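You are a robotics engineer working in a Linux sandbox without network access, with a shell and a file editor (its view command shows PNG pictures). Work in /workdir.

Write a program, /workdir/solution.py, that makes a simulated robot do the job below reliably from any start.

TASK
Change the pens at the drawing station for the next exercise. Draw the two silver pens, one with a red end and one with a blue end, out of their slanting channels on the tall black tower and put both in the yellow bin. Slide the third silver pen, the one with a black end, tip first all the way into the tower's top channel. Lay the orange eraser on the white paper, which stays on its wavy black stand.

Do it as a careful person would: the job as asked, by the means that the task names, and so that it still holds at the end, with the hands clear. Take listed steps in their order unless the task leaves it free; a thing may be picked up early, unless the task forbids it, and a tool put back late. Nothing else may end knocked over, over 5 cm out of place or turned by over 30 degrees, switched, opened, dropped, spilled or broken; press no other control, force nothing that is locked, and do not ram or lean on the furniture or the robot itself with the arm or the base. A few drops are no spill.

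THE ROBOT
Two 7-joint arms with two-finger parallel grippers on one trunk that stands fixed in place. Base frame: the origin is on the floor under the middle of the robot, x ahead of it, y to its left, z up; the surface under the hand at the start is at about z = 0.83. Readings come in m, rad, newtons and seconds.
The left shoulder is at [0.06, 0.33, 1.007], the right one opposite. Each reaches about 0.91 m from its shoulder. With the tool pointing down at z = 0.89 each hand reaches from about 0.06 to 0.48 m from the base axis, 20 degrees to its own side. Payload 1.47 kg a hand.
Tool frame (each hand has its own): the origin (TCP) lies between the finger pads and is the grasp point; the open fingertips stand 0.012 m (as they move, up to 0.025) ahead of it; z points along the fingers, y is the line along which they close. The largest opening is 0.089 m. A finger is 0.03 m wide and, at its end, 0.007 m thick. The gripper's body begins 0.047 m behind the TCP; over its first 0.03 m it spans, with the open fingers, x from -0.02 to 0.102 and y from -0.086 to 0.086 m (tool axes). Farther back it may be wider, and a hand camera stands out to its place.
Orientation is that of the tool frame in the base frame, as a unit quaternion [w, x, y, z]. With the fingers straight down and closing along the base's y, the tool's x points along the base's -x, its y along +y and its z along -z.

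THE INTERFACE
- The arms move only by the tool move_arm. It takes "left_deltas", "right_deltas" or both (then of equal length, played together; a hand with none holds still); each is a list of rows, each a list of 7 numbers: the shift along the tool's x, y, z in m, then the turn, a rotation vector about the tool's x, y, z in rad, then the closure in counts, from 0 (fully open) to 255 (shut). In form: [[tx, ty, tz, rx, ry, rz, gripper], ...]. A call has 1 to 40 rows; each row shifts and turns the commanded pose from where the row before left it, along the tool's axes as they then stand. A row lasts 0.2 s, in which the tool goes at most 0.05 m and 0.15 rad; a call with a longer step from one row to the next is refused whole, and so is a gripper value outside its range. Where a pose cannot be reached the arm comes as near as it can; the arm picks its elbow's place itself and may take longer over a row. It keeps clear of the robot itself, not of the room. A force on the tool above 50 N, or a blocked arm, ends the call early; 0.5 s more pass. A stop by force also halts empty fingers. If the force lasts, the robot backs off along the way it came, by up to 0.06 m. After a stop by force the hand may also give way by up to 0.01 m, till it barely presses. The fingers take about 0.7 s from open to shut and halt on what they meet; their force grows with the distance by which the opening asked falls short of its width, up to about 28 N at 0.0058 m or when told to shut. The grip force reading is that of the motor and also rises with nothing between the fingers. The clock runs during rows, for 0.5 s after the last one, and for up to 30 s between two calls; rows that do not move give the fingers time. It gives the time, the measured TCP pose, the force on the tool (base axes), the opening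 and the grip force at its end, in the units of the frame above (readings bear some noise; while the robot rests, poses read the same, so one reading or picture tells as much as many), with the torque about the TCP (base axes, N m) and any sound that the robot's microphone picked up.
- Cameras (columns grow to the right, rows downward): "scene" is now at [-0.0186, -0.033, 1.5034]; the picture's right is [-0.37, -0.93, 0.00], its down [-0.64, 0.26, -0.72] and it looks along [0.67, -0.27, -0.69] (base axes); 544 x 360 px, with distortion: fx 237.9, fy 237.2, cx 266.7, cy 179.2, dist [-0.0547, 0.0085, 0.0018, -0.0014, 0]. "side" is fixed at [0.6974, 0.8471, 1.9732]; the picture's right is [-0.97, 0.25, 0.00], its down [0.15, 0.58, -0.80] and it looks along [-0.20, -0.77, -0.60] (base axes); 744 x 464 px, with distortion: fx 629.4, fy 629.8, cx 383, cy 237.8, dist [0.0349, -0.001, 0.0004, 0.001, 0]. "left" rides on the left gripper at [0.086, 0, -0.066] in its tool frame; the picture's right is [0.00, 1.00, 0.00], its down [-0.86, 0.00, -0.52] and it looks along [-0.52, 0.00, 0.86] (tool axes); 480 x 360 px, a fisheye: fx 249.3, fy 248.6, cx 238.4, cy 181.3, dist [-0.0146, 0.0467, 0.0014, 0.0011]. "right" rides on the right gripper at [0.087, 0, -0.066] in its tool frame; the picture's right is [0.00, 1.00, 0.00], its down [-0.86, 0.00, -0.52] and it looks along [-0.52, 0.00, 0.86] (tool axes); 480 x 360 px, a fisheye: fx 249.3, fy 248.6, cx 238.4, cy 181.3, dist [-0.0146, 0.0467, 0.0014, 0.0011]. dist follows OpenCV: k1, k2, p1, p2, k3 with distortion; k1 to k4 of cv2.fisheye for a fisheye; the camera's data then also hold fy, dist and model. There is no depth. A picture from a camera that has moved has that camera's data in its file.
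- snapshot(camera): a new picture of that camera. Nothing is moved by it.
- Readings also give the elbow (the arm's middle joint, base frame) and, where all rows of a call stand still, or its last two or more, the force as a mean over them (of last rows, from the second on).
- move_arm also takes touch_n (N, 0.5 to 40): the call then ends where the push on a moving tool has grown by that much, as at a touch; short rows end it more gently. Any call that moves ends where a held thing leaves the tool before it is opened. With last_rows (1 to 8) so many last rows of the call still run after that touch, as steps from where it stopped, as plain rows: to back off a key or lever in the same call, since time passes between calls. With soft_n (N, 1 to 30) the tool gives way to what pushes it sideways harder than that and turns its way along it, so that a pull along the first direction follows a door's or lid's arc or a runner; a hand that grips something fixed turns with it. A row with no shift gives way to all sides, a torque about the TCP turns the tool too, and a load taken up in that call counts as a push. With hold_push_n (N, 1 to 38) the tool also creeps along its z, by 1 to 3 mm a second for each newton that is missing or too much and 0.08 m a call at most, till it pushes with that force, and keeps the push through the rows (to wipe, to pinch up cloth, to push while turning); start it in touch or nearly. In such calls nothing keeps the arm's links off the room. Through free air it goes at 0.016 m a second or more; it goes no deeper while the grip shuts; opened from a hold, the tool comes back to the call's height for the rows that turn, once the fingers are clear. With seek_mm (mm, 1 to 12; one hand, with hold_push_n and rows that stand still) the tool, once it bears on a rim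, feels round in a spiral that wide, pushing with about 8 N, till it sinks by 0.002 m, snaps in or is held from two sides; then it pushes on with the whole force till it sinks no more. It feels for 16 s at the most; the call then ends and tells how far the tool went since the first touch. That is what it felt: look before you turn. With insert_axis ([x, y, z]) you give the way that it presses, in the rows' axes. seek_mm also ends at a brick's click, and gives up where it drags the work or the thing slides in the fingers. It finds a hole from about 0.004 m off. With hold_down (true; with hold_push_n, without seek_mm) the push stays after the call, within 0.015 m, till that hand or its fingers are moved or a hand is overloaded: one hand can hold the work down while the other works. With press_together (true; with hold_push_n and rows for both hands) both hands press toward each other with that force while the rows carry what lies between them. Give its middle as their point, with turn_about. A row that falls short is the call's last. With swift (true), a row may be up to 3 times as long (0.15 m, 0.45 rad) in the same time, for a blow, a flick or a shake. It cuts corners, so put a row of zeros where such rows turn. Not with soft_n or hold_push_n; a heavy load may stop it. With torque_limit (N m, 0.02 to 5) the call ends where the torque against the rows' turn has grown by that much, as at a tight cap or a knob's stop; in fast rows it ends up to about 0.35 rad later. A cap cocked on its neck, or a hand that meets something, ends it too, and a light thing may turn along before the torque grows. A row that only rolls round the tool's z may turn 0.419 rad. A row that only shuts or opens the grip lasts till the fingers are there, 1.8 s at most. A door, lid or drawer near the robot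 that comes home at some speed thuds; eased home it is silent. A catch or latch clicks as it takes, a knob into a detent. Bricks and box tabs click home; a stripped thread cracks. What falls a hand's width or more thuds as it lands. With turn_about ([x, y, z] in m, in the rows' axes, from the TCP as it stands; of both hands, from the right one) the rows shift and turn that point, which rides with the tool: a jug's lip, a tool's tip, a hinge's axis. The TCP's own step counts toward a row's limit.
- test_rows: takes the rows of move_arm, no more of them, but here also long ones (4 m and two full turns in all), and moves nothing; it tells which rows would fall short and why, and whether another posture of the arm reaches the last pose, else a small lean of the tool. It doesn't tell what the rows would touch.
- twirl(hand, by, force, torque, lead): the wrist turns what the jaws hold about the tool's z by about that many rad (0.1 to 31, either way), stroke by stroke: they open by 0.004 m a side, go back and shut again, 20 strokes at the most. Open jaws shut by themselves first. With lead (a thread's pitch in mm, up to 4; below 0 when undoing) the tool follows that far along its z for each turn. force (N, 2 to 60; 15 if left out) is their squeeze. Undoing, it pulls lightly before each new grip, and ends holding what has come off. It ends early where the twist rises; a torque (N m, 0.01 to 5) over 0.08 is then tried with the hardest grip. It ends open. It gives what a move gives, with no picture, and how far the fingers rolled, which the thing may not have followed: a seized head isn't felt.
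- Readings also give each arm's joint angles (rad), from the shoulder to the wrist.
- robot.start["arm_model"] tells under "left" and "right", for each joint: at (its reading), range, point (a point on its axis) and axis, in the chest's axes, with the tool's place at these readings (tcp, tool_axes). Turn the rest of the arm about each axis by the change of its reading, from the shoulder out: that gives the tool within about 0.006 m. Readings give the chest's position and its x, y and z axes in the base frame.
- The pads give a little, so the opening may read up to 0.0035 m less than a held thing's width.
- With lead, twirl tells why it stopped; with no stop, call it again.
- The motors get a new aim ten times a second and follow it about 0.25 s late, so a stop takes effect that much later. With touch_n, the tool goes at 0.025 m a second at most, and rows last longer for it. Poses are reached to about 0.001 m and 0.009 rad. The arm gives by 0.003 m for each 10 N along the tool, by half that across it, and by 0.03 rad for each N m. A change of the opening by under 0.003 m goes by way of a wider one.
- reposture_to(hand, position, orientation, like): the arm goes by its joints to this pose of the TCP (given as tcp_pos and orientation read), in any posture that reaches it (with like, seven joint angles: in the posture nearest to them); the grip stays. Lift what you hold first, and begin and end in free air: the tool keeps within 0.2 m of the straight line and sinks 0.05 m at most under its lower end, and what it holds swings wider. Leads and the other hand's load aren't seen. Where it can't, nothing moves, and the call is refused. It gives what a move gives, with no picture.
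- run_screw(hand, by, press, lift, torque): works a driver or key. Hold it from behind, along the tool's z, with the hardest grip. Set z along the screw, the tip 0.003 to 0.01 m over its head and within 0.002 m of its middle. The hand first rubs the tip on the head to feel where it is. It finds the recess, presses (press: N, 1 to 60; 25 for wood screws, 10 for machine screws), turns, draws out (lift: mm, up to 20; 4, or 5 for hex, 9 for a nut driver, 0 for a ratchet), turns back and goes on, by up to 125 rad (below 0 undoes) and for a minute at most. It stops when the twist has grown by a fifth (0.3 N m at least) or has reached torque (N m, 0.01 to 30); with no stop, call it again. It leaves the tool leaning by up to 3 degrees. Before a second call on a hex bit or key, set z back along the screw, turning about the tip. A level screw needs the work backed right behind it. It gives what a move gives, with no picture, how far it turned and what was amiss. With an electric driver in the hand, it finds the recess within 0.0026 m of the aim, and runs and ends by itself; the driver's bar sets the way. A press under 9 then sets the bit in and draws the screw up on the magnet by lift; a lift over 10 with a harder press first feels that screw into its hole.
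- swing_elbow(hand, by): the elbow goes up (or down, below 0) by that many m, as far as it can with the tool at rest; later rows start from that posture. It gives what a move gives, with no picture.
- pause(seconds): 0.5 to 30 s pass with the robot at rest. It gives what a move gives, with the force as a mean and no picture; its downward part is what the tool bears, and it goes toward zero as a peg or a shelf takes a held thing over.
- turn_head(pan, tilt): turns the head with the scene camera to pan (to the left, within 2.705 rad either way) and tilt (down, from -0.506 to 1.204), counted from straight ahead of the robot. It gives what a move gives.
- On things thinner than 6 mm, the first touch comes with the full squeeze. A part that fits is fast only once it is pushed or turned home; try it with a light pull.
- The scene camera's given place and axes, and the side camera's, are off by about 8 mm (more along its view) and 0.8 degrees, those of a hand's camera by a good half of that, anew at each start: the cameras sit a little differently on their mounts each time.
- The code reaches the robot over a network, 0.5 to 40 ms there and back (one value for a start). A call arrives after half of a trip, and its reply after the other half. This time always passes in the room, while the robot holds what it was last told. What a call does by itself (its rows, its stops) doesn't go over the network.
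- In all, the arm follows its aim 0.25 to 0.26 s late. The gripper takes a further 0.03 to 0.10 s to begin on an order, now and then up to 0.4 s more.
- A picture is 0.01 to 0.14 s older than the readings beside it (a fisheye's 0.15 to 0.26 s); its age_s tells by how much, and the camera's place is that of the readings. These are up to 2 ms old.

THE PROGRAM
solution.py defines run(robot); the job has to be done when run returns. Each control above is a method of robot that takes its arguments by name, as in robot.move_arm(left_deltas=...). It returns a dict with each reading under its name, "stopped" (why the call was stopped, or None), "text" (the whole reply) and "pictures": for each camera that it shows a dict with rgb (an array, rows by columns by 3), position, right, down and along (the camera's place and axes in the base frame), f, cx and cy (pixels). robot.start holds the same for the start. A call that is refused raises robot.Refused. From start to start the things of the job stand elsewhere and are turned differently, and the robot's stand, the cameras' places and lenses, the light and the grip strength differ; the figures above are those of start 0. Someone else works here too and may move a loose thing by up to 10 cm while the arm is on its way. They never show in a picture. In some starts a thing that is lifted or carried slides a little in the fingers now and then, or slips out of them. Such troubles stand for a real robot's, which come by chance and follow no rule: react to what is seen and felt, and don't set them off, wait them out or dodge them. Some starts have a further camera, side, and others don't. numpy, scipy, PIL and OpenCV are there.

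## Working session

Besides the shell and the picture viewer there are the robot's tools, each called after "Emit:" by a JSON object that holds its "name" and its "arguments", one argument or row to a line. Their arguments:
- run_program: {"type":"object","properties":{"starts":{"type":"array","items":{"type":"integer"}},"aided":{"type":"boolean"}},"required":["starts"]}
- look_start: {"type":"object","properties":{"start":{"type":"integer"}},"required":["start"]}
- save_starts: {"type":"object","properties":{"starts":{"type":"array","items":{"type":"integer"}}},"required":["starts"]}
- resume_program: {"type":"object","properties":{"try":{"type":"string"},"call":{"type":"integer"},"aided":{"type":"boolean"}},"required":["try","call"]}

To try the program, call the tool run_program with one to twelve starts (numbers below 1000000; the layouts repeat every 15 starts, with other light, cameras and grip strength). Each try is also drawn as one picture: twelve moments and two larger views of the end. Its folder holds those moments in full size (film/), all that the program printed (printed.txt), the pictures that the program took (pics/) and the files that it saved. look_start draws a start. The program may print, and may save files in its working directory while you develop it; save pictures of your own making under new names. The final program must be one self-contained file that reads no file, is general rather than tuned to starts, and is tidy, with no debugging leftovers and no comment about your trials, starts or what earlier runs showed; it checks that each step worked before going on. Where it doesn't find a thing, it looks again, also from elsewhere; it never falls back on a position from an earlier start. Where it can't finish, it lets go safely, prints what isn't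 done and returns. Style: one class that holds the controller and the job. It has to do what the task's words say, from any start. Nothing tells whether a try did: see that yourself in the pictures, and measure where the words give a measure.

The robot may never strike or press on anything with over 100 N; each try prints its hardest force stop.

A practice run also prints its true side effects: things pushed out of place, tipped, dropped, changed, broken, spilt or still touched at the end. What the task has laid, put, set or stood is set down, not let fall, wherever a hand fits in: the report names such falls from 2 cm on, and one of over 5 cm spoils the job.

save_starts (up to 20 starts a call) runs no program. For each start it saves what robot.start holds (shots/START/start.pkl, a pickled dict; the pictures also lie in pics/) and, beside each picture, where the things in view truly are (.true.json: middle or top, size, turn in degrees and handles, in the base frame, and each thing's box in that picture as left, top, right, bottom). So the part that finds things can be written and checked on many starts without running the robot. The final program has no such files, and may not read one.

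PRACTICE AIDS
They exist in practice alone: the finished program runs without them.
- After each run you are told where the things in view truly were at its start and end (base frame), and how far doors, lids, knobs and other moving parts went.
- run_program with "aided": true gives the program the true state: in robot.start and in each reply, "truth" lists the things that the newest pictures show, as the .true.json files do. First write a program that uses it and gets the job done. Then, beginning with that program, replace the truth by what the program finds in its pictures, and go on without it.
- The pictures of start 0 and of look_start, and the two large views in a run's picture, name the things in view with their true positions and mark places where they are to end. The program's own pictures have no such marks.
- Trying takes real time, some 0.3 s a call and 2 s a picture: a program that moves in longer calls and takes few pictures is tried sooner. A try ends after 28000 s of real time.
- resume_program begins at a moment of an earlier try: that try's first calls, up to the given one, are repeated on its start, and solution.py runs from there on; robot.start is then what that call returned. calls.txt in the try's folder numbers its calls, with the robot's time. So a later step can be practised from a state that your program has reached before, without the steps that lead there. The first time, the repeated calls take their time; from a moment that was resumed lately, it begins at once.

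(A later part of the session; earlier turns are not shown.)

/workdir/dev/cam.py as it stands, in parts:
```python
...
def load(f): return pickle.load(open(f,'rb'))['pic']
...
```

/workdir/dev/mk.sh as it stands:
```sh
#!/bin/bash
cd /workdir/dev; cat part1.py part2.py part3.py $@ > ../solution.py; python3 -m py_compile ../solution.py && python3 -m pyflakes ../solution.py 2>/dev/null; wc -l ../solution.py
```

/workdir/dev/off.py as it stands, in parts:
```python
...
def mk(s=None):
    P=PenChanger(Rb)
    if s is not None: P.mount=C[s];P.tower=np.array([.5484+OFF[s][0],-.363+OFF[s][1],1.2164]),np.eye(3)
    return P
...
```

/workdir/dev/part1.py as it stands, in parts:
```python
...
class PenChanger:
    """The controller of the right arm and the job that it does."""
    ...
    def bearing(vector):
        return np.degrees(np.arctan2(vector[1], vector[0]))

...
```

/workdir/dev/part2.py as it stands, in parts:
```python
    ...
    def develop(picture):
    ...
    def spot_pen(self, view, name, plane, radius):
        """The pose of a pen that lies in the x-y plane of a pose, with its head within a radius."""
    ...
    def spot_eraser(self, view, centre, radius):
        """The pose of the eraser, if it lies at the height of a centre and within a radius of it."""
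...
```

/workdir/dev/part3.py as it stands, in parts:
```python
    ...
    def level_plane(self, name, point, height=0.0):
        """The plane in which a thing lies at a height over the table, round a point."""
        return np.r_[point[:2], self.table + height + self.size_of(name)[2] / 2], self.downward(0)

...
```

```bash
cd /workdir/dev; cat dbg.py drop.py drop2.py ed.py lg.sh off.py; ls /workdir; ls /workdir/*/ | head -50
```

```text
# ---- practice only
import pickle as _pk, sys as _sys, traceback as _tb, time as _time
class _Dbg(PenChanger):
    n = 0
    seen = {}
    def L(self, *a):
        with open('log.txt', 'a') as f:
            with np.printoptions(precision=3, suppress=True, linewidth=200): print(f"{self.state['t']:.1f}", *a, file=f)
    def command(self, control, **kw):
        super().command(control, **kw); r = self.state; p, R = self.pose()
        st = [f.name for f in _tb.extract_stack()[:-1] if f.name not in ('command', 'move', 'run', 'attempt', '<listcomp>', '<module>', 'w')]
        st = [s for s in st if hasattr(PenChanger, s)]
        if control != 'pause':
            self.L(' ', '>'.join(st[-3:]), control[:5], p, 'q', np.round(r['right_joint angles'], 1), 'F', r['right_wrist_force'], 'w', r['right_gripper_width'], (r['stopped'] or '')[:45], r.get('sound', '') or '')
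    def look(self):
        self.command('pause', seconds=0.5); r = self.robot.snapshot(camera='right'); _Dbg.n += 1
        who = [f.name for f in _tb.extract_stack()[:-1] if hasattr(PenChanger, f.name) and f.name not in ('look_at', 'look')][-1]
        _pk.dump({'pic': r['pictures']['right'], 'read': {k: v for k, v in self.state.items() if k != 'pictures'}, 'truth': r.get('truth'), 'mount': self.mount, 'tower': self.tower, 'table': self.table, 'places': self.places, 'cargo': self.cargo, 'pens_in_tower': self.pens_in_tower, 'leads': self.leads, 'opening': self.opening}, open(f'v{self.n:03d}.pkl', 'wb'))
        self.now = {t['name'].split()[0]: t for t in r.get('truth') or []}; x = ''
        if self.cargo and self.cargo['name'].split()[0] in self.now:
            t = self.now[self.cargo['name'].split()[0]]; p, R = self.pose(); x = f"IN {((np.array(t['centre']) - p) @ R * 1000).round(1)} tilt {t['tilt']}"
        self.L('LOOK', f'v{self.n:03d}', who, x)
        return self.develop(r['pictures']['right'])
    def spot(self, view, name, *a):
        ok = super().spot(view, name, *a); t = self.now.get({'bin': 'parts', 'paper': 'white'}.get(name, name.split()[0]))
        self.L('SPOT', name, ok and (self.places[name][0], round(self.bearing(self.places[name][1][:, 0]))), t and (t['centre'], t.get('yaw'), t.get('tilt')) or ''); return ok
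    def confirm(self, view, name):
        ok = super().confirm(view, name); t = self.now.get(name.split()[0])
        self.L('SPOT3', name, ok and (self.places[name][0], round(self.bearing(self.places[name][1][:, 0])), round(np.degrees(np.arcsin(self.places[name][1][2, 0])))), t and (t['centre'], t.get('yaw'), t.get('tilt')) or ''); return ok
    def rank(self, options, opening, slanting, but, least):
        r = super().rank(options, opening, slanting, but, least)
        if not r: self.L('PLAN none'); return r
        o = r[0]; self.L('PLAN', len(r), round(o[0], 2), o[1][0], 'z', o[1][1][:, 2], 'yaw', round(self.yaw_of(o[1][1])), 'room', round(self.margin([o[1]], opening, but), 4)); return r
    def plan_drag(self, name, opening):
        a, b = super().plan_drag(name, opening); self.L('PLAN drag', a[0], a[1][:, 2], round(self.yaw_of(a[1])), b[0] - a[0], b[1][:, 2]); return a, b
def _wrap(name):
    def w(self, *a, **k):
        try: r = getattr(PenChanger, name)(self, *a, **k)
        except (RuntimeError, self.robot.Refused) as e: self.L('FAIL', name, e); raise
        self.L('RET', name, r if not isinstance(r, dict) else '', self.cargo['pose'][0] if name == 'spot_pen_in_hand' else '')
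        if name == 'find_tower': self.L('TOWER', (self.tower[0] * 1000).round(1), round(self.bearing(self.tower[1][:, 0]), 2), self.mount * 1000)
        return r
    setattr(_Dbg, name, w)
for _n in 'find_tower measure_tower fit_tower spot_pen_in_hand push_home is_seen_home is_seen_in_bin is_seen_on_paper set_down clear_pen load_pen lay_eraser survey lay_aside drag_clear unwind'.split(): _wrap(_n)
def run(robot):
    _Dbg(robot).run()
# ---- forced drops, practice only
class _Drop(_Dbg):
    rng = None; fate = None; drops = {}
    def command(self, control, **kw):
        if _Drop.rng is None: _Drop.rng = np.random.default_rng(int(abs(self.robot.start['pictures']['right']['rgb'].astype(int).sum())))
        st = [f.name for f in _tb.extract_stack()]
        rows = kw.get('right_deltas')
        if not self.cargo: self.fate = None
        elif rows and self.holds() and 'touch_n' not in kw and ('rise' in st or 'reach' in st or ('back_away' in st and 'pick_up' in st) or ('draw_out' in st and len(rows) > 5)):
            n = self.cargo['name']
            if self.fate is None:
                self.fate = self.rng.uniform(0.02, 0.55) if self.drops.get(n, 0) < MAXDROP[n.split()[0]] and 'lay_aside' not in st else 99
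                if 'draw_out' in st: self.fate += 0.08
            for i, r in enumerate(rows):
                self.fate -= np.linalg.norm(r[:3]) + 0.05 * np.linalg.norm(r[3:6])
                if self.fate < 0:
                    self.fate = 99; self.drops[n] = self.drops.get(n, 0) + 1
                    rows = rows[:i] + [list(q[:6]) + [150.] for q in rows[i:i + 3]]
                    super().command(control, right_deltas=rows); self.L('FAIL forced drop', n)
                    super().command('move_arm', right_deltas=[[0, 0, 0, 0, 0, 0, 255]])
                    self.state['stopped'] = 'the held thing left the tool'
                    return
        super().command(control, **kw)
MAXDROP = {'red': 1, 'blue': 1, 'black': 2, 'eraser': 2}
def run(robot):
    _Drop(robot).run()
# ---- forced drops into the bin, practice only
class _Drop2(_Dbg):
    left = 1
    def slide_in(self, name):
        if self.left:
            self.left -= 1
            rng = np.random.default_rng(int(abs(self.robot.start['pictures']['right']['rgb'].astype(int).sum())) + self.left)
            pose = self.best_option(self.bin_options(0), 0.03, LOOSE)[1]
            p, a = self.approach(*pose, False)[0]
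            self.travel(p + self.places['bin'][1][:, 1] * rng.uniform(-0.04, 0.04), self.turn('z', rng.uniform(-20, 20)) @ a)
            self.grip(0.04); self.L('FAIL forced drop', name); self.grip(0); self.check_cargo()
        super().slide_in(name)
def run(robot):
    _Drop2(robot).run()
def sub(f,a,b):
    s=open(f).read(); assert s.count(a)==1,(f,a,s.count(a)); open(f,'w').write(s.replace(a,b))
def fn(f,name,new):
    import re
    s=open(f).read(); m=re.search(r'(    @staticmethod\n)?    def %s\(.*?\n(?=\n    (?:def |@|# ---)|\n\ndef |\n*\Z)'%name,s,re.S); assert m,name
    open(f,'w').write(s[:m.start()]+new.lstrip('\n')+s[m.end():])
#!/bin/bash
# lg.sh run from to [all|noq]
awk -v a=${2:-0} -v b=${3:-99999} '$1>=a && $1<=b' /workdir/runs/$1/log.txt | sed 's/array(//g; s/\[ */[/g; s/  */ /g; s/the force on the tool changed by as much as w/TOUCH/; s/ move_ / /; s/\([^0-9]\)0\.\([0-9]\)/\1.\2/g' | if [ "$4" = all ]; then cat; elif [ "$4" = noq ]; then sed 's/ q \[[^]]*\]//'; else grep -E 'LOOK|SPOT|PLAN|RET|FAIL|TOWER|TOUCH|left the|thud|force|block' | sed 's/ q \[[^]]*\]//'; fi | cut -c1-190
import sys,pickle,time,numpy as np,cv2
np.set_printoptions(precision=3,suppress=True,linewidth=170)
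import os
src=''.join(open(f'/workdir/dev/part{k}.py').read() for k in (1,2,3) if os.path.exists(f'/workdir/dev/part{k}.py'))
G={};exec(compile(src,'sol','exec'),G);globals().update({k:v for k,v in G.items() if not k.startswith('__')})
class Rb: start={'right_gripper_width':0.089}
OFF={0:(0,0),2:(.1,-.15),3:(.1,-.1),5:(.05,-.15),8:(.05,-.05),9:(.1,0),10:(.05,-.05),11:(.1,-.1),13:(.1,-.1),14:(.05,-.1)}
M,C,obs=pickle.load(open('/workdir/dev/ba1.pkl','rb'))
def mk(s=None):
    P=PenChanger(Rb)
    if s is not None: P.mount=C[s];P.tower=np.array([.5484+OFF[s][0],-.363+OFF[s][1],1.2164]),np.eye(3)
    return P
def ld(f):
    d=pickle.load(open(f,'rb'));return PenChanger.develop(d['pic']),{t['name'].split()[0]:t for t in d['truth'] or []},d
def ang(a,m=360): return (a+m/2)%m-m/2
__pycache__
dev
pics
runs
shots
solution.py
start0
/workdir/__pycache__/:
solution.cpython-313.pyc

/workdir/dev/:
b1.py
ba0.py
ba1.pkl
ba1.py
ba2.py
bak
base.py
bin0.py
c.py
cam.py
dbg.py
dots.pkl
drop.py
drop2.py
drops.py
e1.py
e2.py
e3.py
e4.py
e5.py
e6.py
ed.py
ev1.pkl
ev1.py
ev10.py
ev2.py
ev3.py
ev4.pkl
ev4.py
ev5.pkl
ev5.py
ev6.py
ev7.pkl
ev7.py
ev8.py
ev9.pkl
ev9.py
hand.py
kin.py
lg.sh
m1.py
mk.sh
mont.py
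off.py
ot1.py
ot10.py
```

```bash
cd /workdir/dev; ./mk.sh; awk 'length > 120 {print FILENAME": "FNR": "length}' ../solution.py; ls /workdir/runs | tail -8
```

```text
1349 ../solution.py
../solution.py: 1189: 123
023_start27
024_start0
025_start29
025_start30
025_start31
025_start32
025_start33
025_start34
```

Emit:
{"name": "run_program", "arguments": {
  "starts": [100,101,102,103]
}}

```text
start 100: the program ran to its end; ended at 260 s after 165 calls; force stops 0; side effects: none; picture: runs/026_start100/film.png
truly, at the start (base frame, m): red plotting pen middle [0.675, -0.415, 1.187], turned -29.0 degrees; parts bin middle [0.48, -0.477, 0.892], turned -1.0 degrees; blue plotting pen middle [0.677, -0.412, 1.129], turned 35.0 degrees; black plotting pen middle [0.4, -0.162, 0.839], turned 90.0 degrees; top pen channel top [0.741, -0.413, 1.162], turned 0.0 degrees; eraser middle [0.354, -0.301, 0.836], turned -159.0 degrees; white paper middle [0.663, -0.06, 0.969]; aluminium cube middle [0.439, 0.339, 0.85], turned 89.0 degrees; aluminium cube middle [0.439, 0.297, 0.85], turned 91.0 degrees; aluminium cube middle [0.439, 0.255, 0.85], turned 90.0 degrees; aluminium cube middle [0.481, 0.339, 0.85], turned 89.0 degrees; aluminium cube middle [0.481, 0.297, 0.85], turned 91.0 degrees; aluminium cube middle [0.481, 0.255, 0.85], turned 89.0 degrees; silver cube tray middle [0.481, 0.297, 0.835], turned 90.0 degrees; aluminium cube middle [0.523, 0.339, 0.85], turned 91.0 degrees; aluminium cube middle [0.523, 0.297, 0.85], turned 90.0 degrees
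truly, at the end (base frame, m): red plotting pen middle [0.456, -0.46, 0.843], turned -2.0 degrees; parts bin middle [0.48, -0.477, 0.892], turned -1.0 degrees; blue plotting pen middle [0.499, -0.461, 0.843], turned 1.0 degrees; black plotting pen middle [0.677, -0.412, 1.187], turned 96.0 degrees; top pen channel top [0.741, -0.413, 1.162], turned 0.0 degrees; eraser middle [0.628, -0.081, 0.971], turned -158.0 degrees; white paper middle [0.663, -0.059, 0.969]; reference pin middle [0.714, -0.215, 1.459], slid to 0.0 (shut 0.0, open 0.035); aluminium cube middle [0.439, 0.339, 0.85], turned 89.0 degrees; aluminium cube middle [0.439, 0.297, 0.85], turned 91.0 degrees; aluminium cube middle [0.439, 0.255, 0.85], turned 90.0 degrees; aluminium cube middle [0.481, 0.339, 0.85], turned 89.0 degrees; aluminium cube middle [0.481, 0.297, 0.85], turned 91.0 degrees; aluminium cube middle [0.481, 0.255, 0.85], turned 89.0 degrees; silver cube tray middle [0.481, 0.297, 0.835], turned 90.0 degrees; aluminium cube middle [0.523, 0.339, 0.85], turned 91.0 degrees
truly, parts that move: reference pin slides from 0 (shut) to 35 (open) mm: 0 at the start, 0 to 0 on the way, 0 at the end
Setback: the fingers did not get the eraser as planned
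The job is done.

start 101: the program ran to its end; ended at 336 s after 205 calls; force stops 0; side effects: none; picture: runs/026_start101/film.png
truly, at the start (base frame, m): red plotting pen middle [0.725, -0.465, 1.187], turned -29.0 degrees; parts bin middle [0.38, -0.484, 0.892], turned 6.0 degrees; blue plotting pen middle [0.727, -0.462, 1.129], turned 35.0 degrees; black plotting pen middle [0.45, -0.212, 0.839], turned 90.0 degrees; top pen channel top [0.791, -0.463, 1.162], turned 0.0 degrees; eraser middle [0.353, -0.269, 0.836], turned -47.0 degrees; white paper middle [0.713, -0.11, 0.969]; aluminium cube middle [0.489, 0.289, 0.85], turned 89.0 degrees; aluminium cube middle [0.489, 0.247, 0.85], turned 91.0 degrees; aluminium cube middle [0.489, 0.205, 0.85], turned 90.0 degrees; aluminium cube middle [0.531, 0.289, 0.85], turned 89.0 degrees; aluminium cube middle [0.531, 0.247, 0.85], turned 91.0 degrees; aluminium cube middle [0.531, 0.205, 0.85], turned 89.0 degrees
truly, at the end (base frame, m): red plotting pen middle [0.354, -0.475, 0.843], turned 6.0 degrees; parts bin middle [0.38, -0.484, 0.892], turned 6.0 degrees; blue plotting pen middle [0.397, -0.47, 0.843], turned 7.0 degrees; black plotting pen middle [0.727, -0.463, 1.187], turned 96.0 degrees; top pen channel top [0.791, -0.463, 1.162], turned 0.0 degrees; eraser middle [0.686, -0.134, 0.972], turned -103.0 degrees; white paper middle [0.713, -0.108, 0.968]; reference pin middle [0.764, -0.265, 1.459], slid to 0.0 (shut 0.0, open 0.035); aluminium cube middle [0.489, 0.289, 0.85], turned 89.0 degrees; aluminium cube middle [0.489, 0.247, 0.85], turned 91.0 degrees; aluminium cube middle [0.489, 0.205, 0.85], turned 90.0 degrees; aluminium cube middle [0.531, 0.289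, 0.85], turned 89.0 degrees; aluminium cube middle [0.531, 0.247, 0.85], turned 91.0 degrees; aluminium cube middle [0.531, 0.205, 0.85], turned 89.0 degrees
truly, parts that move: reference pin slides from 0 (shut) to 35 (open) mm: 0 at the start, 0 to 0 on the way, 0 at the end
Setback: the fingers did not get the eraser as planned
Setback: the eraser slipped out of the fingers
The job is done.

start 102: the program ran to its end; ended at 286 s after 164 calls; force stops 0; side effects: none; picture: runs/026_start102/film.png
truly, at the start (base frame, m): red plotting pen middle [0.725, -0.515, 1.187], turned -29.0 degrees; parts bin middle [0.516, -0.507, 0.892], turned 179.0 degrees; blue plotting pen middle [0.727, -0.512, 1.129], turned 35.0 degrees; black plotting pen middle [0.45, -0.262, 0.839], turned 90.0 degrees; top pen channel top [0.791, -0.513, 1.162], turned 0.0 degrees; eraser middle [0.354, -0.25, 0.836], turned 111.0 degrees; white paper middle [0.713, -0.16, 0.969]; aluminium cube middle [0.489, 0.239, 0.85], turned 89.0 degrees; aluminium cube middle [0.531, 0.239, 0.85], turned 89.0 degrees; aluminium cube middle [0.489, 0.197, 0.85], turned 91.0 degrees; aluminium cube middle [0.531, 0.197, 0.85], turned 91.0 degrees; aluminium cube middle [0.573, 0.239, 0.85], turned 91.0 degrees; aluminium cube middle [0.489, 0.155, 0.85], turned 90.0 degrees; aluminium cube middle [0.573, 0.197, 0.85], turned 90.0 degrees; silver cube tray middle [0.531, 0.197, 0.835], turned 90.0 degrees; aluminium cube middle [0.531, 0.155, 0.85], turned 89.0 degrees
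truly, at the end (base frame, m): red plotting pen middle [0.537, -0.521, 0.843], turned 177.0 degrees; parts bin middle [0.516, -0.507, 0.892], turned 179.0 degrees; blue plotting pen middle [0.494, -0.519, 0.843], turned 179.0 degrees; black plotting pen middle [0.727, -0.512, 1.187], turned 97.0 degrees; top pen channel top [0.791, -0.513, 1.162], turned 0.0 degrees; eraser middle [0.677, -0.179, 0.971], turned -137.0 degrees; white paper middle [0.713, -0.16, 0.969]; reference pin middle [0.764, -0.315, 1.459], slid to 0.0 (shut 0.0, open 0.035); aluminium cube middle [0.489, 0.239, 0.85], turned 89.0 degrees; aluminium cube middle [0.531, 0.239, 0.85], turned 89.0 degrees; aluminium cube middle [0.489, 0.197, 0.85], turned 91.0 degrees; aluminium cube middle [0.531, 0.197, 0.85], turned 91.0 degrees; aluminium cube middle [0.573, 0.239, 0.85], turned 91.0 degrees; aluminium cube middle [0.489, 0.155, 0.85], turned 90.0 degrees; aluminium cube middle [0.573, 0.197, 0.85], turned 90.0 degrees; silver cube tray middle [0.531, 0.197, 0.835], turned 90.0 degrees
truly, parts that move: reference pin slides from 0 (shut) to 35 (open) mm: 0 at the start, 0 to 0 on the way, 0 at the end
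Setback: the fingers did not get the black pen as planned
The job is done.

start 103: the program ran to its end; ended at 214 s after 129 calls; force stops 0; side effects: none; picture: runs/026_start103/film.png
truly, at the start (base frame, m): red plotting pen middle [0.725, -0.465, 1.187], turned -29.0 degrees; parts bin middle [0.466, -0.46, 0.892], turned -60.0 degrees; blue plotting pen middle [0.727, -0.462, 1.129], turned 35.0 degrees; black plotting pen middle [0.45, -0.212, 0.839], turned 90.0 degrees; top pen channel top [0.791, -0.463, 1.162], turned 0.0 degrees; eraser middle [0.359, -0.175, 0.836], turned 14.0 degrees; white paper middle [0.713, -0.11, 0.969]; aluminium cube middle [0.489, 0.289, 0.85], turned 89.0 degrees; aluminium cube middle [0.489, 0.247, 0.85], turned 91.0 degrees; aluminium cube middle [0.531, 0.289, 0.85], turned 89.0 degrees; aluminium cube middle [0.531, 0.247, 0.85], turned 91.0 degrees; aluminium cube middle [0.489, 0.205, 0.85], turned 90.0 degrees; aluminium cube middle [0.573, 0.289, 0.85], turned 91.0 degrees; aluminium cube middle [0.531, 0.205, 0.85], turned 89.0 degrees; aluminium cube middle [0.573, 0.247, 0.85], turned 90.0 degrees; silver cube tray middle [0.531, 0.247, 0.835], turned 90.0 degrees
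truly, at the end (base frame, m): red plotting pen middle [0.466, -0.433, 0.843], turned -62.0 degrees; parts bin middle [0.466, -0.46, 0.892], turned -60.0 degrees; blue plotting pen middle [0.484, -0.472, 0.843], turned -60.0 degrees; black plotting pen middle [0.728, -0.464, 1.186], turned 93.0 degrees; top pen channel top [0.791, -0.463, 1.162], turned 0.0 degrees; eraser middle [0.694, -0.119, 0.969], turned 18.0 degrees; white paper middle [0.708, -0.104, 0.968]; reference pin middle [0.764, -0.265, 1.459], slid to 0.0 (shut 0.0, open 0.035); aluminium cube middle [0.489, 0.289, 0.85], turned 89.0 degrees; aluminium cube middle [0.489, 0.247, 0.85], turned 91.0 degrees; aluminium cube middle [0.531, 0.289, 0.85], turned 89.0 degrees; aluminium cube middle [0.531, 0.247, 0.85], turned 91.0 degrees; aluminium cube middle [0.489, 0.205, 0.85], turned 90.0 degrees; aluminium cube middle [0.573, 0.289, 0.85], turned 91.0 degrees; aluminium cube middle [0.531, 0.205, 0.85], turned 89.0 degrees; aluminium cube middle [0.573, 0.247, 0.85], turned 90.0 degrees
truly, parts that move: reference pin slides from 0 (shut) to 35 (open) mm: 0 at the start, 0 to 0 on the way, 0 at the end
The job is done.
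```

View /workdir/runs/026_start103/film.png

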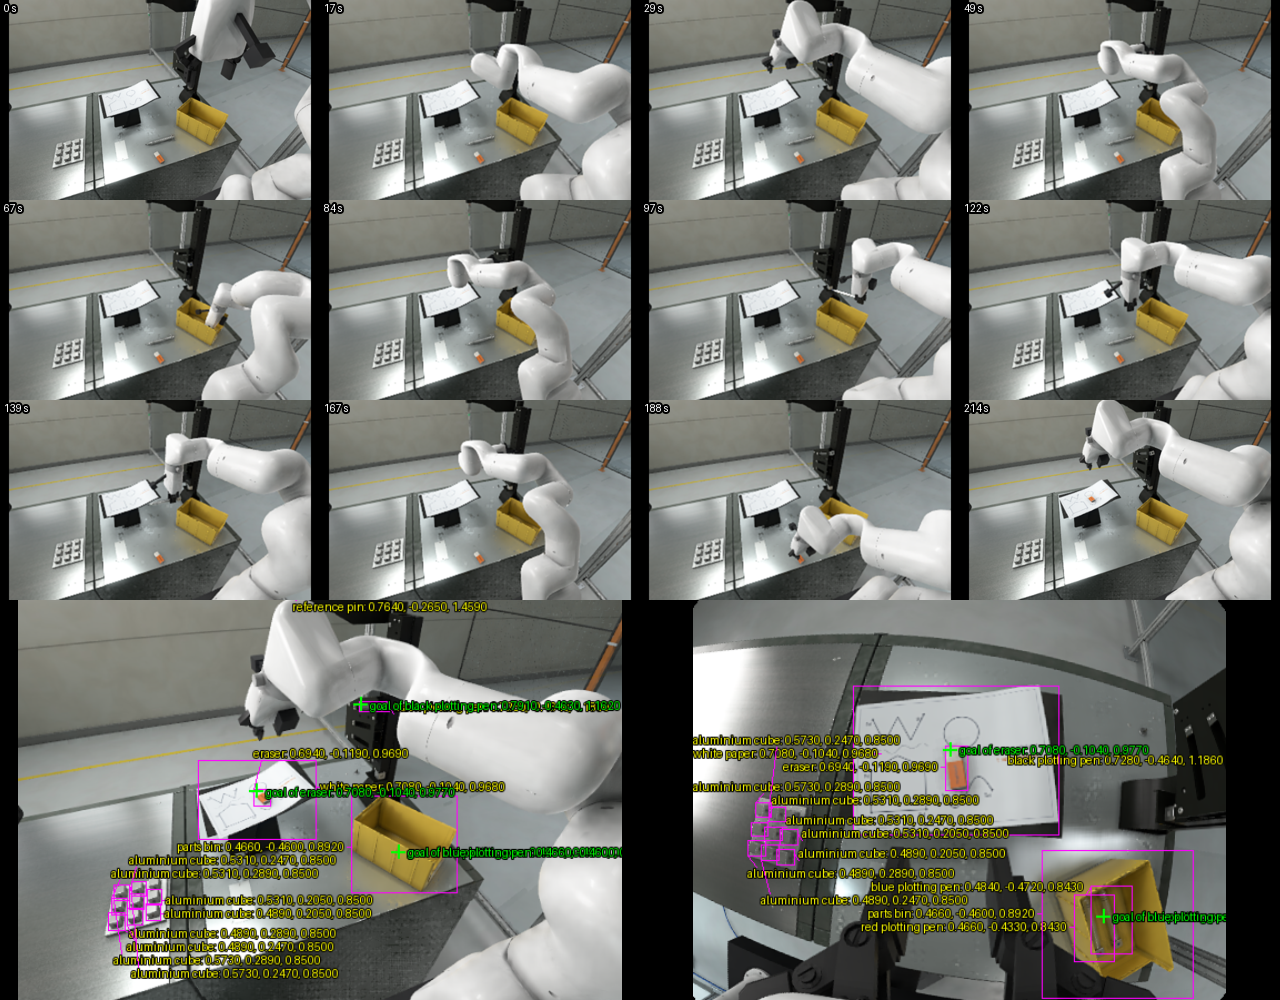

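```bash
cd /workdir/runs/026_start103; ls; tail -22 calls.txt | cut -c1-260
```

```text
calls.txt
film
film.png
pics
printed.txt
solution.py
108 182.6 s swing_elbow
109 184.4 s move_arm
110 185.4 s pause
111 185.4 s snapshot
112 188.0 s move_arm
113 190.9 s move_arm
114 192.1 s move_arm
115 193.0 s move_arm
116 194.9 s move_arm
117 196.8 s move_arm
118 199.1 s move_arm
119 199.9 s swing_elbow
120 200.6 s move_arm
121 201.4 s move_arm
122 206.8 s move_arm
123 207.6 s move_arm
124 208.5 s move_arm
125 209.6 s move_arm
126 211.1 s move_arm
127 212.8 s move_arm
128 213.8 s pause
129 213.9 s snapshot
```

```bash
cd /workdir/runs/026_start103; ls film pics | tr '\n' ' '; python3 - <<'E'
from PIL import Image
import glob
p=sorted(glob.glob('pics/*right.png'))
print(p[-5:])
ims=[Image.open(f) for f in (p[-4],p[-1])]
o=Image.new('RGB',(1440,540))
for i,im in enumerate(ims): o.paste(im.resize((720,540),Image.LANCZOS),(720*i,0))
o.save('/workdir/pics/paper103.png')
E
```

```text
film: 00_0s.png 01_17s.png 02_29s.png 03_49s.png 04_67s.png 05_84s.png 06_97s.png 07_122s.png 08_139s.png 09_167s.png 10_188s.png 11_214s.png  pics: 000_left.json 000_left.png 000_right.json 000_right.png 000_scene.json 000_scene.png 000_side.json 000_side.png 006_right.json 006_right.png 011_right.json 011_right.png 015_right.json 015_right.png 020_right.json 020_right.png 024_right.json 024_right.png 028_right.json 028_right.png 031_right.json 031_right.png 045_right.json 045_right.png 057_right.json 057_right.png 061_right.json 061_right.png 075_right.json 075_right.png 087_right.json 087_right.png 093_right.json 093_right.png 099_right.json 099_right.png 106_right.json 106_right.png 125_right.json 125_right.png 129_right.json 129_right.png 135_right.json 135_right.png 156_right.json 156_right.png ['pics/106_right.png',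 'pics/125_right.png', 'pics/129_right.png', 'pics/135_right.png', 'pics/156_right.png']
```

View /workdir/pics/paper103.png

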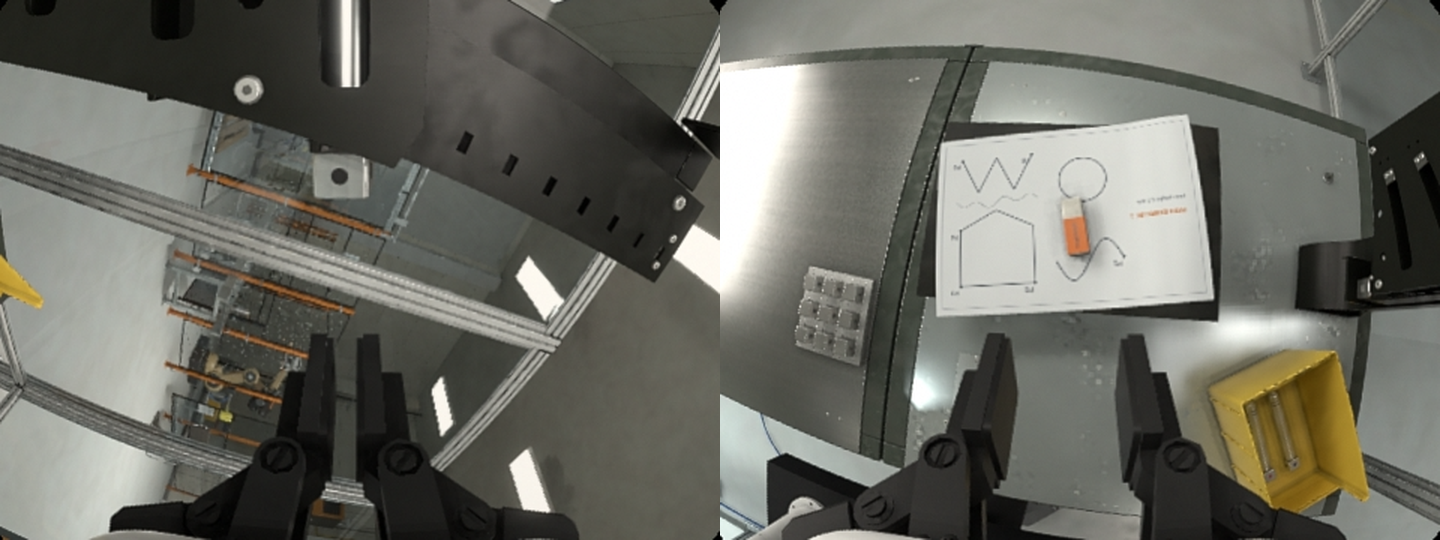

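```bash
cd /workdir/runs/026_start103; python3 - <<'E'
from PIL import Image
o=Image.new('RGB',(1440,540))
for i,f in enumerate(('pics/024_right.png','pics/129_right.png')): o.paste(Image.open(f).resize((720,540),Image.LANCZOS),(720*i,0))
o.save('/workdir/pics/paper103b.png')
E
cd /workdir/runs; for r in 018_* 021_*; do echo $r; grep -E 'lay_eraser>set_down|set_down>grip' $r/log.txt | tail -8 | sed 's/ q \[[^]]*\]//; s/the force on the tool changed by as much as w/TOUCH/' | cut -c1-150 | sed -n 3,6p; done
```

```text
018_start15
218.2   lay_eraser>set_down move_ [ 0.587 -0.03   1.104] F [0.2, 0.5, -0.5] w 0.022  
223.4   lay_eraser>set_down move_ [ 0.588 -0.034  0.994] F [-0.3, 0.6, 0.9] w 0.022 stopped in row 4 (right hand): the force on t 
224.2   lay_eraser>set_down move_ [ 0.588 -0.034  0.995] F [0.4, 0.3, 0.2] w 0.022  
225.1   lay_eraser>set_down>grip move_ [ 0.588 -0.034  0.995] F [0.8, -0.2, 0.2] w 0.0339  
018_start16
355.6   lay_eraser>set_down move_ [ 0.636 -0.083  1.105] F [-0.8, 0.6, -0.4] w 0.0222  
360.9   lay_eraser>set_down move_ [ 0.636 -0.082  0.995] F [-0.4, -0.1, 0.2] w 0.0222 stopped in row 4 (right hand): the force on t 
361.6   lay_eraser>set_down move_ [ 0.636 -0.083  0.996] F [-0.1, -0.1, 0.3] w 0.0222  
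362.5   lay_eraser>set_down>grip move_ [ 0.637 -0.082  0.996] F [0.2, 0.8, 0.3] w 0.0339  
018_start17
219.1   lay_eraser>set_down move_ [ 0.669 -0.162  1.11 ] F [-0.3, 0.5, -0.6] w 0.0228  
224.6   lay_eraser>set_down move_ [ 0.668 -0.166  0.998] F [-0.7, 0.5, 0.8] w 0.0228 stopped in row 4 (right hand): the force on t 
225.3   lay_eraser>set_down move_ [ 0.668 -0.165  0.998] F [-0.1, 0.6, 0.1] w 0.0228  
226.3   lay_eraser>set_down>grip move_ [ 0.668 -0.165  0.998] F [0.1, 0.4, 0.2] w 0.0354  
018_start18
246.1   lay_eraser>set_down move_ [ 0.682 -0.126  1.106] F [-0.2, -0.8, 0.2] w 0.0222  
251.4   lay_eraser>set_down move_ [ 0.682 -0.13   0.995] F [0.4, -1.0, -0.5] w 0.0222 stopped in row 4 (right hand): the force on t 
252.1   lay_eraser>set_down move_ [ 0.683 -0.129  0.995] F [0.5, 0.0, 0.4] w 0.0222  
253.1   lay_eraser>set_down>grip move_ [ 0.682 -0.129  0.996] F [0.3, -0.5, 0.4] w 0.0341  
018_start19
269.4   lay_eraser>set_down move_ [ 0.637 -0.128  1.104] F [0.1, -0.7, -0.5] w 0.0221  
274.9   lay_eraser>set_down move_ [ 0.638 -0.127  0.993] F [0.2, 0.3, 0.2] w 0.0221 stopped in row 4 (right hand): the force on t 
275.6   lay_eraser>set_down move_ [ 0.637 -0.128  0.994] F [1.5, -0.2, 0.1] w 0.0221  
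276.6   lay_eraser>set_down>grip move_ [ 0.636 -0.128  0.994] F [-0.1, 0.3, -0.3] w 0.0341  
018_start20
729.5   lay_eraser>set_down move_ [ 0.637 -0.175  1.104] F [-0.4, 0.3, 0.3] w 0.0221  
734.9   lay_eraser>set_down move_ [ 0.636 -0.174  0.992] F [0.2, 1.0, 0.7] w 0.0221 stopped in row 4 (right hand): the force on t 
735.7   lay_eraser>set_down move_ [ 0.637 -0.174  0.993] F [0.1, -0.3, 0.2] w 0.0221  
736.6   lay_eraser>set_down>grip move_ [ 0.637 -0.174  0.993] F [0.6, 0.2, -0.2] w 0.0339  
018_start21
202.9   lay_eraser>set_down move_ [ 0.681 -0.128  1.106] F [-0.7, 0.1, -0.1] w 0.0221  
208.2   lay_eraser>set_down move_ [ 0.683 -0.127  0.994] F [-0.5, 0.6, 1.4] w 0.0221 stopped in row 4 (right hand): the force on t 
208.9   lay_eraser>set_down move_ [ 0.682 -0.128  0.995] F [-0.1, 1.1, -0.6] w 0.0221  
209.9   lay_eraser>set_down>grip move_ [ 0.682 -0.128  0.996] F [0.5, 0.8, 0.1] w 0.0341  
018_start22
213.7   lay_eraser>set_down move_ [ 0.683 -0.129  1.107] F [-1.1, -0.2, 0.2] w 0.022  
219.0   lay_eraser>set_down move_ [ 0.683 -0.129  0.996] F [0.6, 1.1, 0.4] w 0.022 stopped in row 4 (right hand): the force on t 
219.8   lay_eraser>set_down move_ [ 0.683 -0.129  0.996] F [0.0, -0.3, -1.1] w 0.022  
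220.7   lay_eraser>set_down>grip move_ [ 0.683 -0.129  0.997] F [-0.5, 0.4, 0.9] w 0.034  
021_start23
273.4   lay_eraser>set_down move_ [ 0.634 -0.079  1.107] F [-0.6, -0.3, -0.7] w 0.022  
278.6   lay_eraser>set_down move_ [ 0.634 -0.077  0.999] F [-1.0, 0.4, 0.8] w 0.022 stopped in row 4 (right hand): the force on t 
279.4   lay_eraser>set_down move_ [ 0.634 -0.079  1.   ] F [-0.2, 0.7, -0.9] w 0.022  
280.3   lay_eraser>set_down>grip move_ [ 0.634 -0.079  1.   ] F [-0.3, -0.1, 1.0] w 0.0339  
021_start24
330.1   lay_eraser>set_down move_ [ 0.679 -0.032  1.107] F [0.2, -0.7, 0.1] w 0.0217  
335.1   lay_eraser>set_down move_ [ 0.679 -0.032  1.004] F [0.0, 0.2, 0.3] w 0.0217 stopped in row 4 (right hand): the force on t 
335.8   lay_eraser>set_down move_ [ 0.679 -0.032  1.005] F [0.4, 0.3, 0.0] w 0.0217  
336.7   lay_eraser>set_down>grip move_ [ 0.679 -0.032  1.005] F [0.2, 0.4, 0.5] w 0.0339  
021_start25
334.6   lay_eraser>set_down move_ [ 0.643 -0.079  1.106] F [-0.2, -0.9, 0.5] w 0.022  
339.9   lay_eraser>set_down move_ [ 0.642 -0.078  0.996] F [-0.7, 0.9, 2.0] w 0.022 stopped in row 4 (right hand): the force on t 
340.6   lay_eraser>set_down move_ [ 0.642 -0.079  0.996] F [1.0, -0.8, 0.2] w 0.022  
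341.5   lay_eraser>set_down>grip move_ [ 0.642 -0.079  0.998] F [-0.1, 0.9, -0.2] w 0.034  
021_start27
269.9   lay_eraser>set_down move_ [ 0.683 -0.176  1.106] F [0.3, 0.4, -0.4] w 0.0218  
275.1   lay_eraser>set_down move_ [ 0.682 -0.176  0.997] F [-0.1, -0.3, 0.1] w 0.0218 stopped in row 4 (right hand): the force on t 
275.9   lay_eraser>set_down move_ [ 0.682 -0.176  0.997] F [0.3, 0.0, -0.9] w 0.0218  
276.8   lay_eraser>set_down>grip move_ [ 0.682 -0.176  0.997] F [0.1, -0.3, -0.2] w 0.0343  
```

View /workdir/pics/paper103b.png

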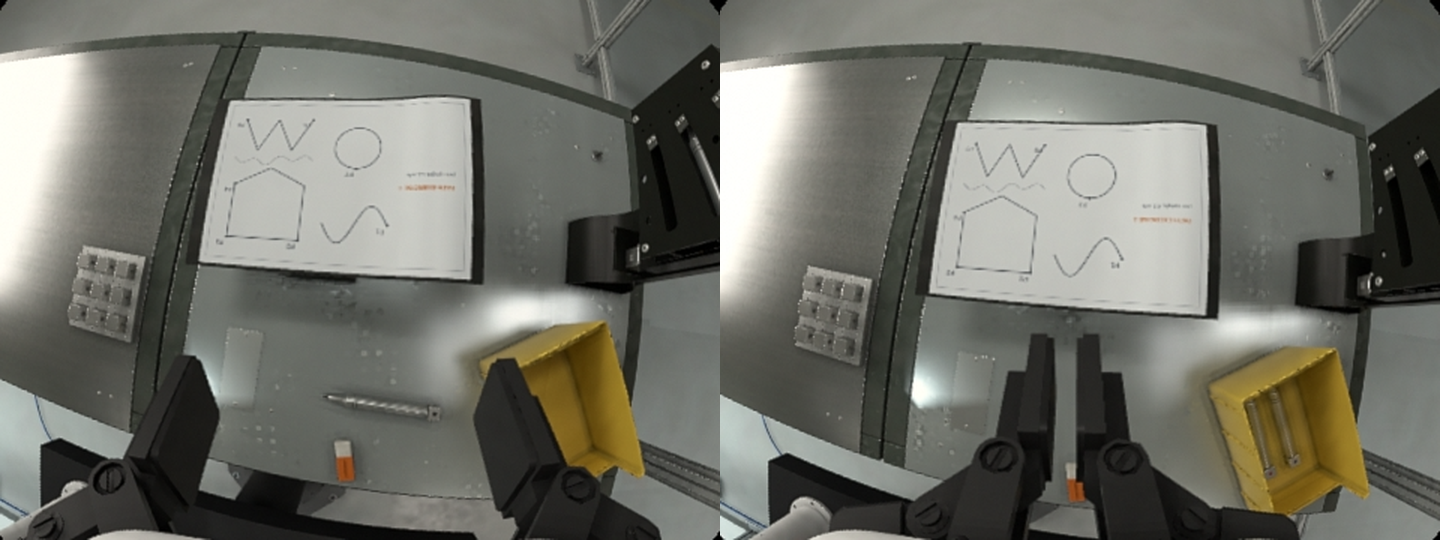

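```bash
cd /workdir/runs; python3 - <<'E'
import glob,pickle,numpy as np
for r in sorted(glob.glob('01[4-9]_*')+glob.glob('02[0-5]_*')):
    fs=sorted(glob.glob(r+'/v*.pkl'))
    if not fs: continue
    def paper(f):
        d=pickle.load(open(f,'rb'))
        for t in d['truth'] or []:
            if t['name'].startswith('white'): return t
    a=next((p for p in map(paper,fs[3:8]) if p),None); b=paper(fs[-1])
    if a and b: print(r,np.round(1000*(np.array(b['centre'])-a['centre'])),np.round(1000*np.array(b.get('size',0))), b.get('yaw'))
print(b)
E
```

```text
014_start9 [0. 0. 0.] 0 None
015_start0 [0. 0. 0.] 0 None
016_start1 [0. 0. 0.] 0 None
016_start12 [0. 0. 0.] 0 None
016_start4 [ 0. -3.  0.] 0 None
016_start6 [0. 0. 0.] 0 None
016_start7 [0. 0. 0.] 0 None
016_start8 [0. 1. 0.] 0 None
018_start15 [ 0.  2. -1.] 0 None
018_start16 [0. 0. 0.] 0 None
018_start17 [ 8.  2. -1.] 0 None
018_start18 [ 0.  2. -1.] 0 None
018_start19 [ 2. -2.  0.] 0 None
018_start20 [ 3. -2.  0.] 0 None
018_start21 [-1.  1. -1.] 0 None
018_start22 [0. 1. 0.] 0 None
019_start23 [-1.  6. -1.] 0 None
019_start24 [-1.  0.  0.] 0 None
019_start25 [0. 1. 0.] 0 None
019_start26 [-2.  1.  0.] 0 None
019_start27 [-3.  2. -1.] 0 None
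019_start28 [ 0. -1.  0.] 0 None
020_start23 [0. 0. 0.] 0 None
021_start23 [0. 0. 0.] 0 None
021_start24 [0. 1. 0.] 0 None
021_start25 [0. 1. 0.] 0 None
021_start27 [0. 0. 0.] 0 None
022_start23 [-1.  0.  0.] 0 None
022_start24 [0. 1. 0.] 0 None
022_start25 [0. 0. 0.] 0 None
022_start27 [0. 0. 0.] 0 None
023_start24 [0. 1. 0.] 0 None
023_start25 [-1. -1.  0.] 0 None
023_start26 [0. 0. 0.] 0 None
023_start27 [0. 0. 0.] 0 None
025_start29 [ 0.  2. -1.] 0 None
025_start30 [0. 1. 0.] 0 None
025_start31 [0. 0. 0.] 0 None
025_start32 [-2.  1.  0.] 0 None
025_start33 [0. 1. 0.] 0 None
025_start34 [-2.  3. -1.] 0 None
{'name': 'white paper', 'centre': [0.661, -0.107, 0.968], 'corners': [[0.536, 0.024, 0.958], [0.577, -0.266, 0.995], [0.785, -0.237, 0.994], [0.744, 0.053, 0.958]], 'top_z': 0.995}
```

```bash
cd /workdir/dev; cat ../runs/025_start34/printed.txt; grep -n 'SPOT3 black' ../runs/025_start34/log.txt | cut -c1-200 | head -30
```

```text
Setback: the red pen slipped out of the fingers
Setback: the blue pen slipped out of the fingers
Setback: the black pen slipped out of the fingers
Setback: the black pen slipped out of the fingers
Setback: the black pen was not found
Setback: the hand cannot be lined up with the black pen
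Setback: there is no room to draw the black pen clear
Setback: there is no room to draw the black pen clear
Setback: there is no room to draw the black pen clear
Setback: there is no room to draw the black pen clear
Setback: there is no room to draw the black pen clear
Setback: the eraser slipped out of the fingers
Setback: the eraser slipped out of the fingers
Not done: the black pen is not all the way in the top channel
173:206.5 SPOT3 black pen (array([ 0.442, -0.273,  0.839]), 24, 0) ([0.441, -0.275, 0.839], 23.0, 89)
263:301.4 SPOT3 black pen False ([0.416, -0.437, 0.845], -79.0, 86)
279:315.8 SPOT3 black pen (array([ 0.391, -0.468,  0.917]), -3, 67) ([0.416, -0.437, 0.845], -79.0, 86)
305:337.8 SPOT3 black pen False ([0.416, -0.437, 0.845], -79.0, 86)
321:351.6 SPOT3 black pen (array([ 0.392, -0.468,  0.916]), -3, 66) ([0.416, -0.437, 0.845], -79.0, 86)
347:373.5 SPOT3 black pen False ([0.416, -0.437, 0.845], -79.0, 86)
363:387.5 SPOT3 black pen (array([ 0.393, -0.468,  0.915]), -2, 64) ([0.416, -0.437, 0.845], -79.0, 86)
389:408.8 SPOT3 black pen (array([ 0.374, -0.482,  0.924]), -33, 77) ([0.416, -0.437, 0.845], -79.0, 86)
415:431.5 SPOT3 black pen (array([ 0.379, -0.472,  0.922]), -11, 76) ([0.416, -0.437, 0.845], -79.0, 86)
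441:452.4 SPOT3 black pen False ([0.416, -0.437, 0.845], -79.0, 86)
457:466.3 SPOT3 black pen (array([ 0.393, -0.467,  0.914]), -1, 64) ([0.416, -0.437, 0.845], -79.0, 86)
483:490.2 SPOT3 black pen False ([0.416, -0.437, 0.845], -79.0, 86)
499:505.7 SPOT3 black pen (array([ 0.392, -0.468,  0.916]), -2, 66) ([0.416, -0.437, 0.845], -79.0, 86)
526:528.6 SPOT3 black pen False ([0.416, -0.437, 0.845], -79.0, 86)
542:545.2 SPOT3 black pen (array([ 0.39 , -0.468,  0.917]), -2, 67) ([0.416, -0.437, 0.845], -79.0, 86)
568:569.3 SPOT3 black pen False ([0.416, -0.437, 0.845], -79.0, 86)
584:584.2 SPOT3 black pen (array([ 0.393, -0.468,  0.915]), -3, 64) ([0.416, -0.437, 0.845], -79.0, 86)
610:607.5 SPOT3 black pen (array([ 0.416, -0.441,  0.831]), 21, -9) ([0.416, -0.437, 0.845], -79.0, 86)
```

```bash
cd /workdir/dev; ./lg.sh 025_start34 255 345
```

```text
259.4 LOOK v032 find 
259.4 SPOT black pen False ([.416, -.437, .845], -79.0, 86)
259.4 SPOT black pen ([.498, .056, .979]), 106) ([.416, -.437, .845], -79.0, 86)
263.7 LOOK v033 find 
263.7 SPOT black pen False ([.416, -.437, .845], -79.0, 86)
263.7 SPOT black pen False ([.416, -.437, .845], -79.0, 86)
269.1 LOOK v034 find 
269.1 SPOT black pen False ([.416, -.437, .845], -79.0, 86)
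269.1 SPOT black pen False ([.416, -.437, .845], -79.0, 86)
275.2 LOOK v035 find 
275.2 SPOT black pen False ([.416, -.437, .845], -79.0, 86)
275.2 SPOT black pen False ([.416, -.437, .845], -79.0, 86)
281.1 LOOK v036 find 
281.1 SPOT black pen False ([.416, -.437, .845], -79.0, 86)
281.1 SPOT black pen False ([.416, -.437, .845], -79.0, 86)
285.3 LOOK v037 find 
285.3 SPOT black pen False ([.416, -.437, .845], -79.0, 86)
285.3 SPOT black pen False ([.416, -.437, .845], -79.0, 86)
285.3 FAIL load_pen the black pen was not found
291.9 LOOK v038 find 
291.9 SPOT black pen ([.415, -.431, .839]), 18) ([.416, -.437, .845], -79.0, 86)
297.0 LOOK v039 confirm 
297.0 SPOT black pen False ([.416, -.437, .845], -79.0, 86)
301.4 LOOK v040 confirm 
301.4 SPOT black pen False ([.416, -.437, .845], -79.0, 86)
301.4 SPOT3 black pen False ([.416, -.437, .845], -79.0, 86)
305.7 LOOK v041 find 
305.7 SPOT black pen ([.417, -.497, .839]), -25) ([.416, -.437, .845], -79.0, 86)
310.9 LOOK v042 confirm 
310.9 SPOT black pen ([.42 , -.442, .839]), 19) ([.416, -.437, .845], -79.0, 86)
315.8 LOOK v043 confirm 
315.8 SPOT black pen ([.416, -.498, .839]), -25) ([.416, -.437, .845], -79.0, 86)
315.8 SPOT3 black pen ([.391, -.468, .917]), -3, 67) ([.416, -.437, .845], -79.0, 86)
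315.8 PLAN 21 11.89 [.391 -.468 .968] z [.727 -.032 -.686] yaw -3 room .0076
322.5 LOOK v044 line_up 
322.5 SPOT red pen ([.436, -.496, .839]), 154) ([.432, -.495, .843], 64.0, 89)
322.5 SPOT blue pen ([.4 , -.545, .839]), -178) ([.396, -.544, .843], -179.0, 89)
322.5 SPOT eraser False ([.317, -.104, .836], 115.0, 0)
327.6 LOOK v045 find 
327.6 SPOT black pen ([.417, -.432, .839]), 17) ([.416, -.437, .845], -79.0, 86)
332.9 LOOK v046 confirm 
332.9 SPOT black pen ([.42 , -.443, .839]), 19) ([.416, -.437, .845], -79.0, 86)
337.8 LOOK v047 confirm 
337.8 SPOT black pen False ([.416, -.437, .845], -79.0, 86)
337.8 SPOT3 black pen False ([.416, -.437, .845], -79.0, 86)
341.9 LOOK v048 find 
341.9 SPOT black pen ([.418, -.495, .839]), -23) ([.416, -.437, .845], -79.0, 86)
```

```bash
cd /workdir/dev; cat > un.py <<'E'
from off import *
import json,glob
from PIL import Image
def view(f):
    j=json.load(open(f[:-4]+'.json')); j['rgb']=np.array(Image.open(f).convert('RGB')); return PenChanger.develop(j)
if __name__=='__main__':
    P=mk(); P.table=0.83
    name=sys.argv[2]
    for f in sorted(glob.glob(f'/workdir/runs/{sys.argv[1]}/pics/*right.png'))[5:]:
        v=view(f); c=np.array([float(sys.argv[3]),float(sys.argv[4]),0])
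        pl=P.level_plane(name,c)
        r=P.spot_eraser(v,pl[0],0.2) if name=='eraser' else P.spot_pen(v,name,pl,0.22)
        if r: print(f[-13:-10],v['position'],r[0],round(P.bearing(r[1][:,0])))
E
python3 un.py 026_start100 eraser 0.354 -0.301; echo; python3 un.py 026_start101 eraser 0.353 -0.269; echo; python3 un.py 026_start102 'black pen' 0.45 -0.262
```

```text
023 [ 0.508 -0.109  1.349] [ 0.364 -0.296  0.836] 22
028 [ 0.419 -0.444  1.228] [ 0.363 -0.301  0.836] 22
031 [ 0.479 -0.475  1.23 ] [ 0.364 -0.303  0.836] 21
059 [ 0.48  -0.474  1.228] [ 0.364 -0.303  0.836] 21
063 [ 0.479 -0.475  1.23 ] [ 0.364 -0.303  0.836] 23
092 [ 0.479 -0.476  1.23 ] [ 0.364 -0.302  0.836] 18
098 [ 0.403 -0.114  1.031] [ 0.38  -0.286  0.836] 90
139 [ 0.379 -0.232  1.046] [ 0.366 -0.295  0.836] 22
147 [ 0.41  -0.275  1.046] [ 0.364 -0.299  0.836] 21
158 [ 0.362 -0.295  1.228] [ 0.412 -0.224  0.836] 18
162 [ 0.385 -0.362  1.228] [ 0.413 -0.225  0.836] 19
166 [ 0.339 -0.23   1.229] [ 0.412 -0.223  0.836] 20
170 [ 0.54  -0.089  1.349] [ 0.412 -0.216  0.836] 23
175 [ 0.461 -0.204  1.046] [ 0.415 -0.223  0.836] 19

022 [ 0.559 -0.157  1.349] [ 0.357 -0.256  0.836] 135
032 [ 0.378 -0.486  1.229] [ 0.353 -0.267  0.836] 132
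063 [ 0.379 -0.486  1.229] [ 0.353 -0.267  0.836] 133
067 [ 0.379 -0.486  1.229] [ 0.353 -0.267  0.836] 133
097 [ 0.379 -0.486  1.23 ] [ 0.353 -0.267  0.836] 133
103 [ 0.453 -0.169  1.031] [ 0.352 -0.252  0.836] 132
157 [ 0.384 -0.295  1.048] [ 0.35  -0.266  0.836] 133
168 [ 0.345 -0.263  1.23 ] [ 0.414 -0.3    0.836] 142
172 [ 0.39  -0.208  1.229] [ 0.415 -0.298  0.836] 140
176 [ 0.302 -0.319  1.23 ] [ 0.413 -0.303  0.836] 141
185 [ 0.451 -0.335  1.045] [ 0.414 -0.305  0.836] 141

023 [ 0.333 -0.42   1.408] [ 0.456 -0.262  0.839] 90
027 [ 0.536 -0.482  1.317] [ 0.455 -0.261  0.839] 89
039 [ 0.563 -0.2    1.349] [ 0.457 -0.262  0.839] 88
046 [ 0.516 -0.51   1.229] [ 0.457 -0.262  0.839] 89
064 [ 0.516 -0.535  1.131] [ 0.452 -0.27   0.839] 90
076 [ 0.516 -0.506  1.23 ] [ 0.457 -0.262  0.839] 90
079 [ 0.516 -0.508  1.23 ] [ 0.457 -0.262  0.839] 89
107 [ 0.516 -0.508  1.23 ] [ 0.457 -0.262  0.839] 89
113 [ 0.454 -0.212  1.031] [ 0.45  -0.258  0.839] 89
125 [ 0.452 -0.263  1.23 ] [ 0.544 -0.272  0.839] 89
128 [ 0.52  -0.265  1.231] [ 0.543 -0.272  0.839] 89
132 [ 0.383 -0.26   1.229] [ 0.544 -0.272  0.839] 90
138 [ 0.539 -0.229  1.031] [ 0.536 -0.268  0.839] 89
170 [ 0.593 -0.181  1.347] [ 0.501 -0.506  0.839] -92
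196 [ 0.59  -0.179  1.348] [ 0.501 -0.506  0.839] -91
```

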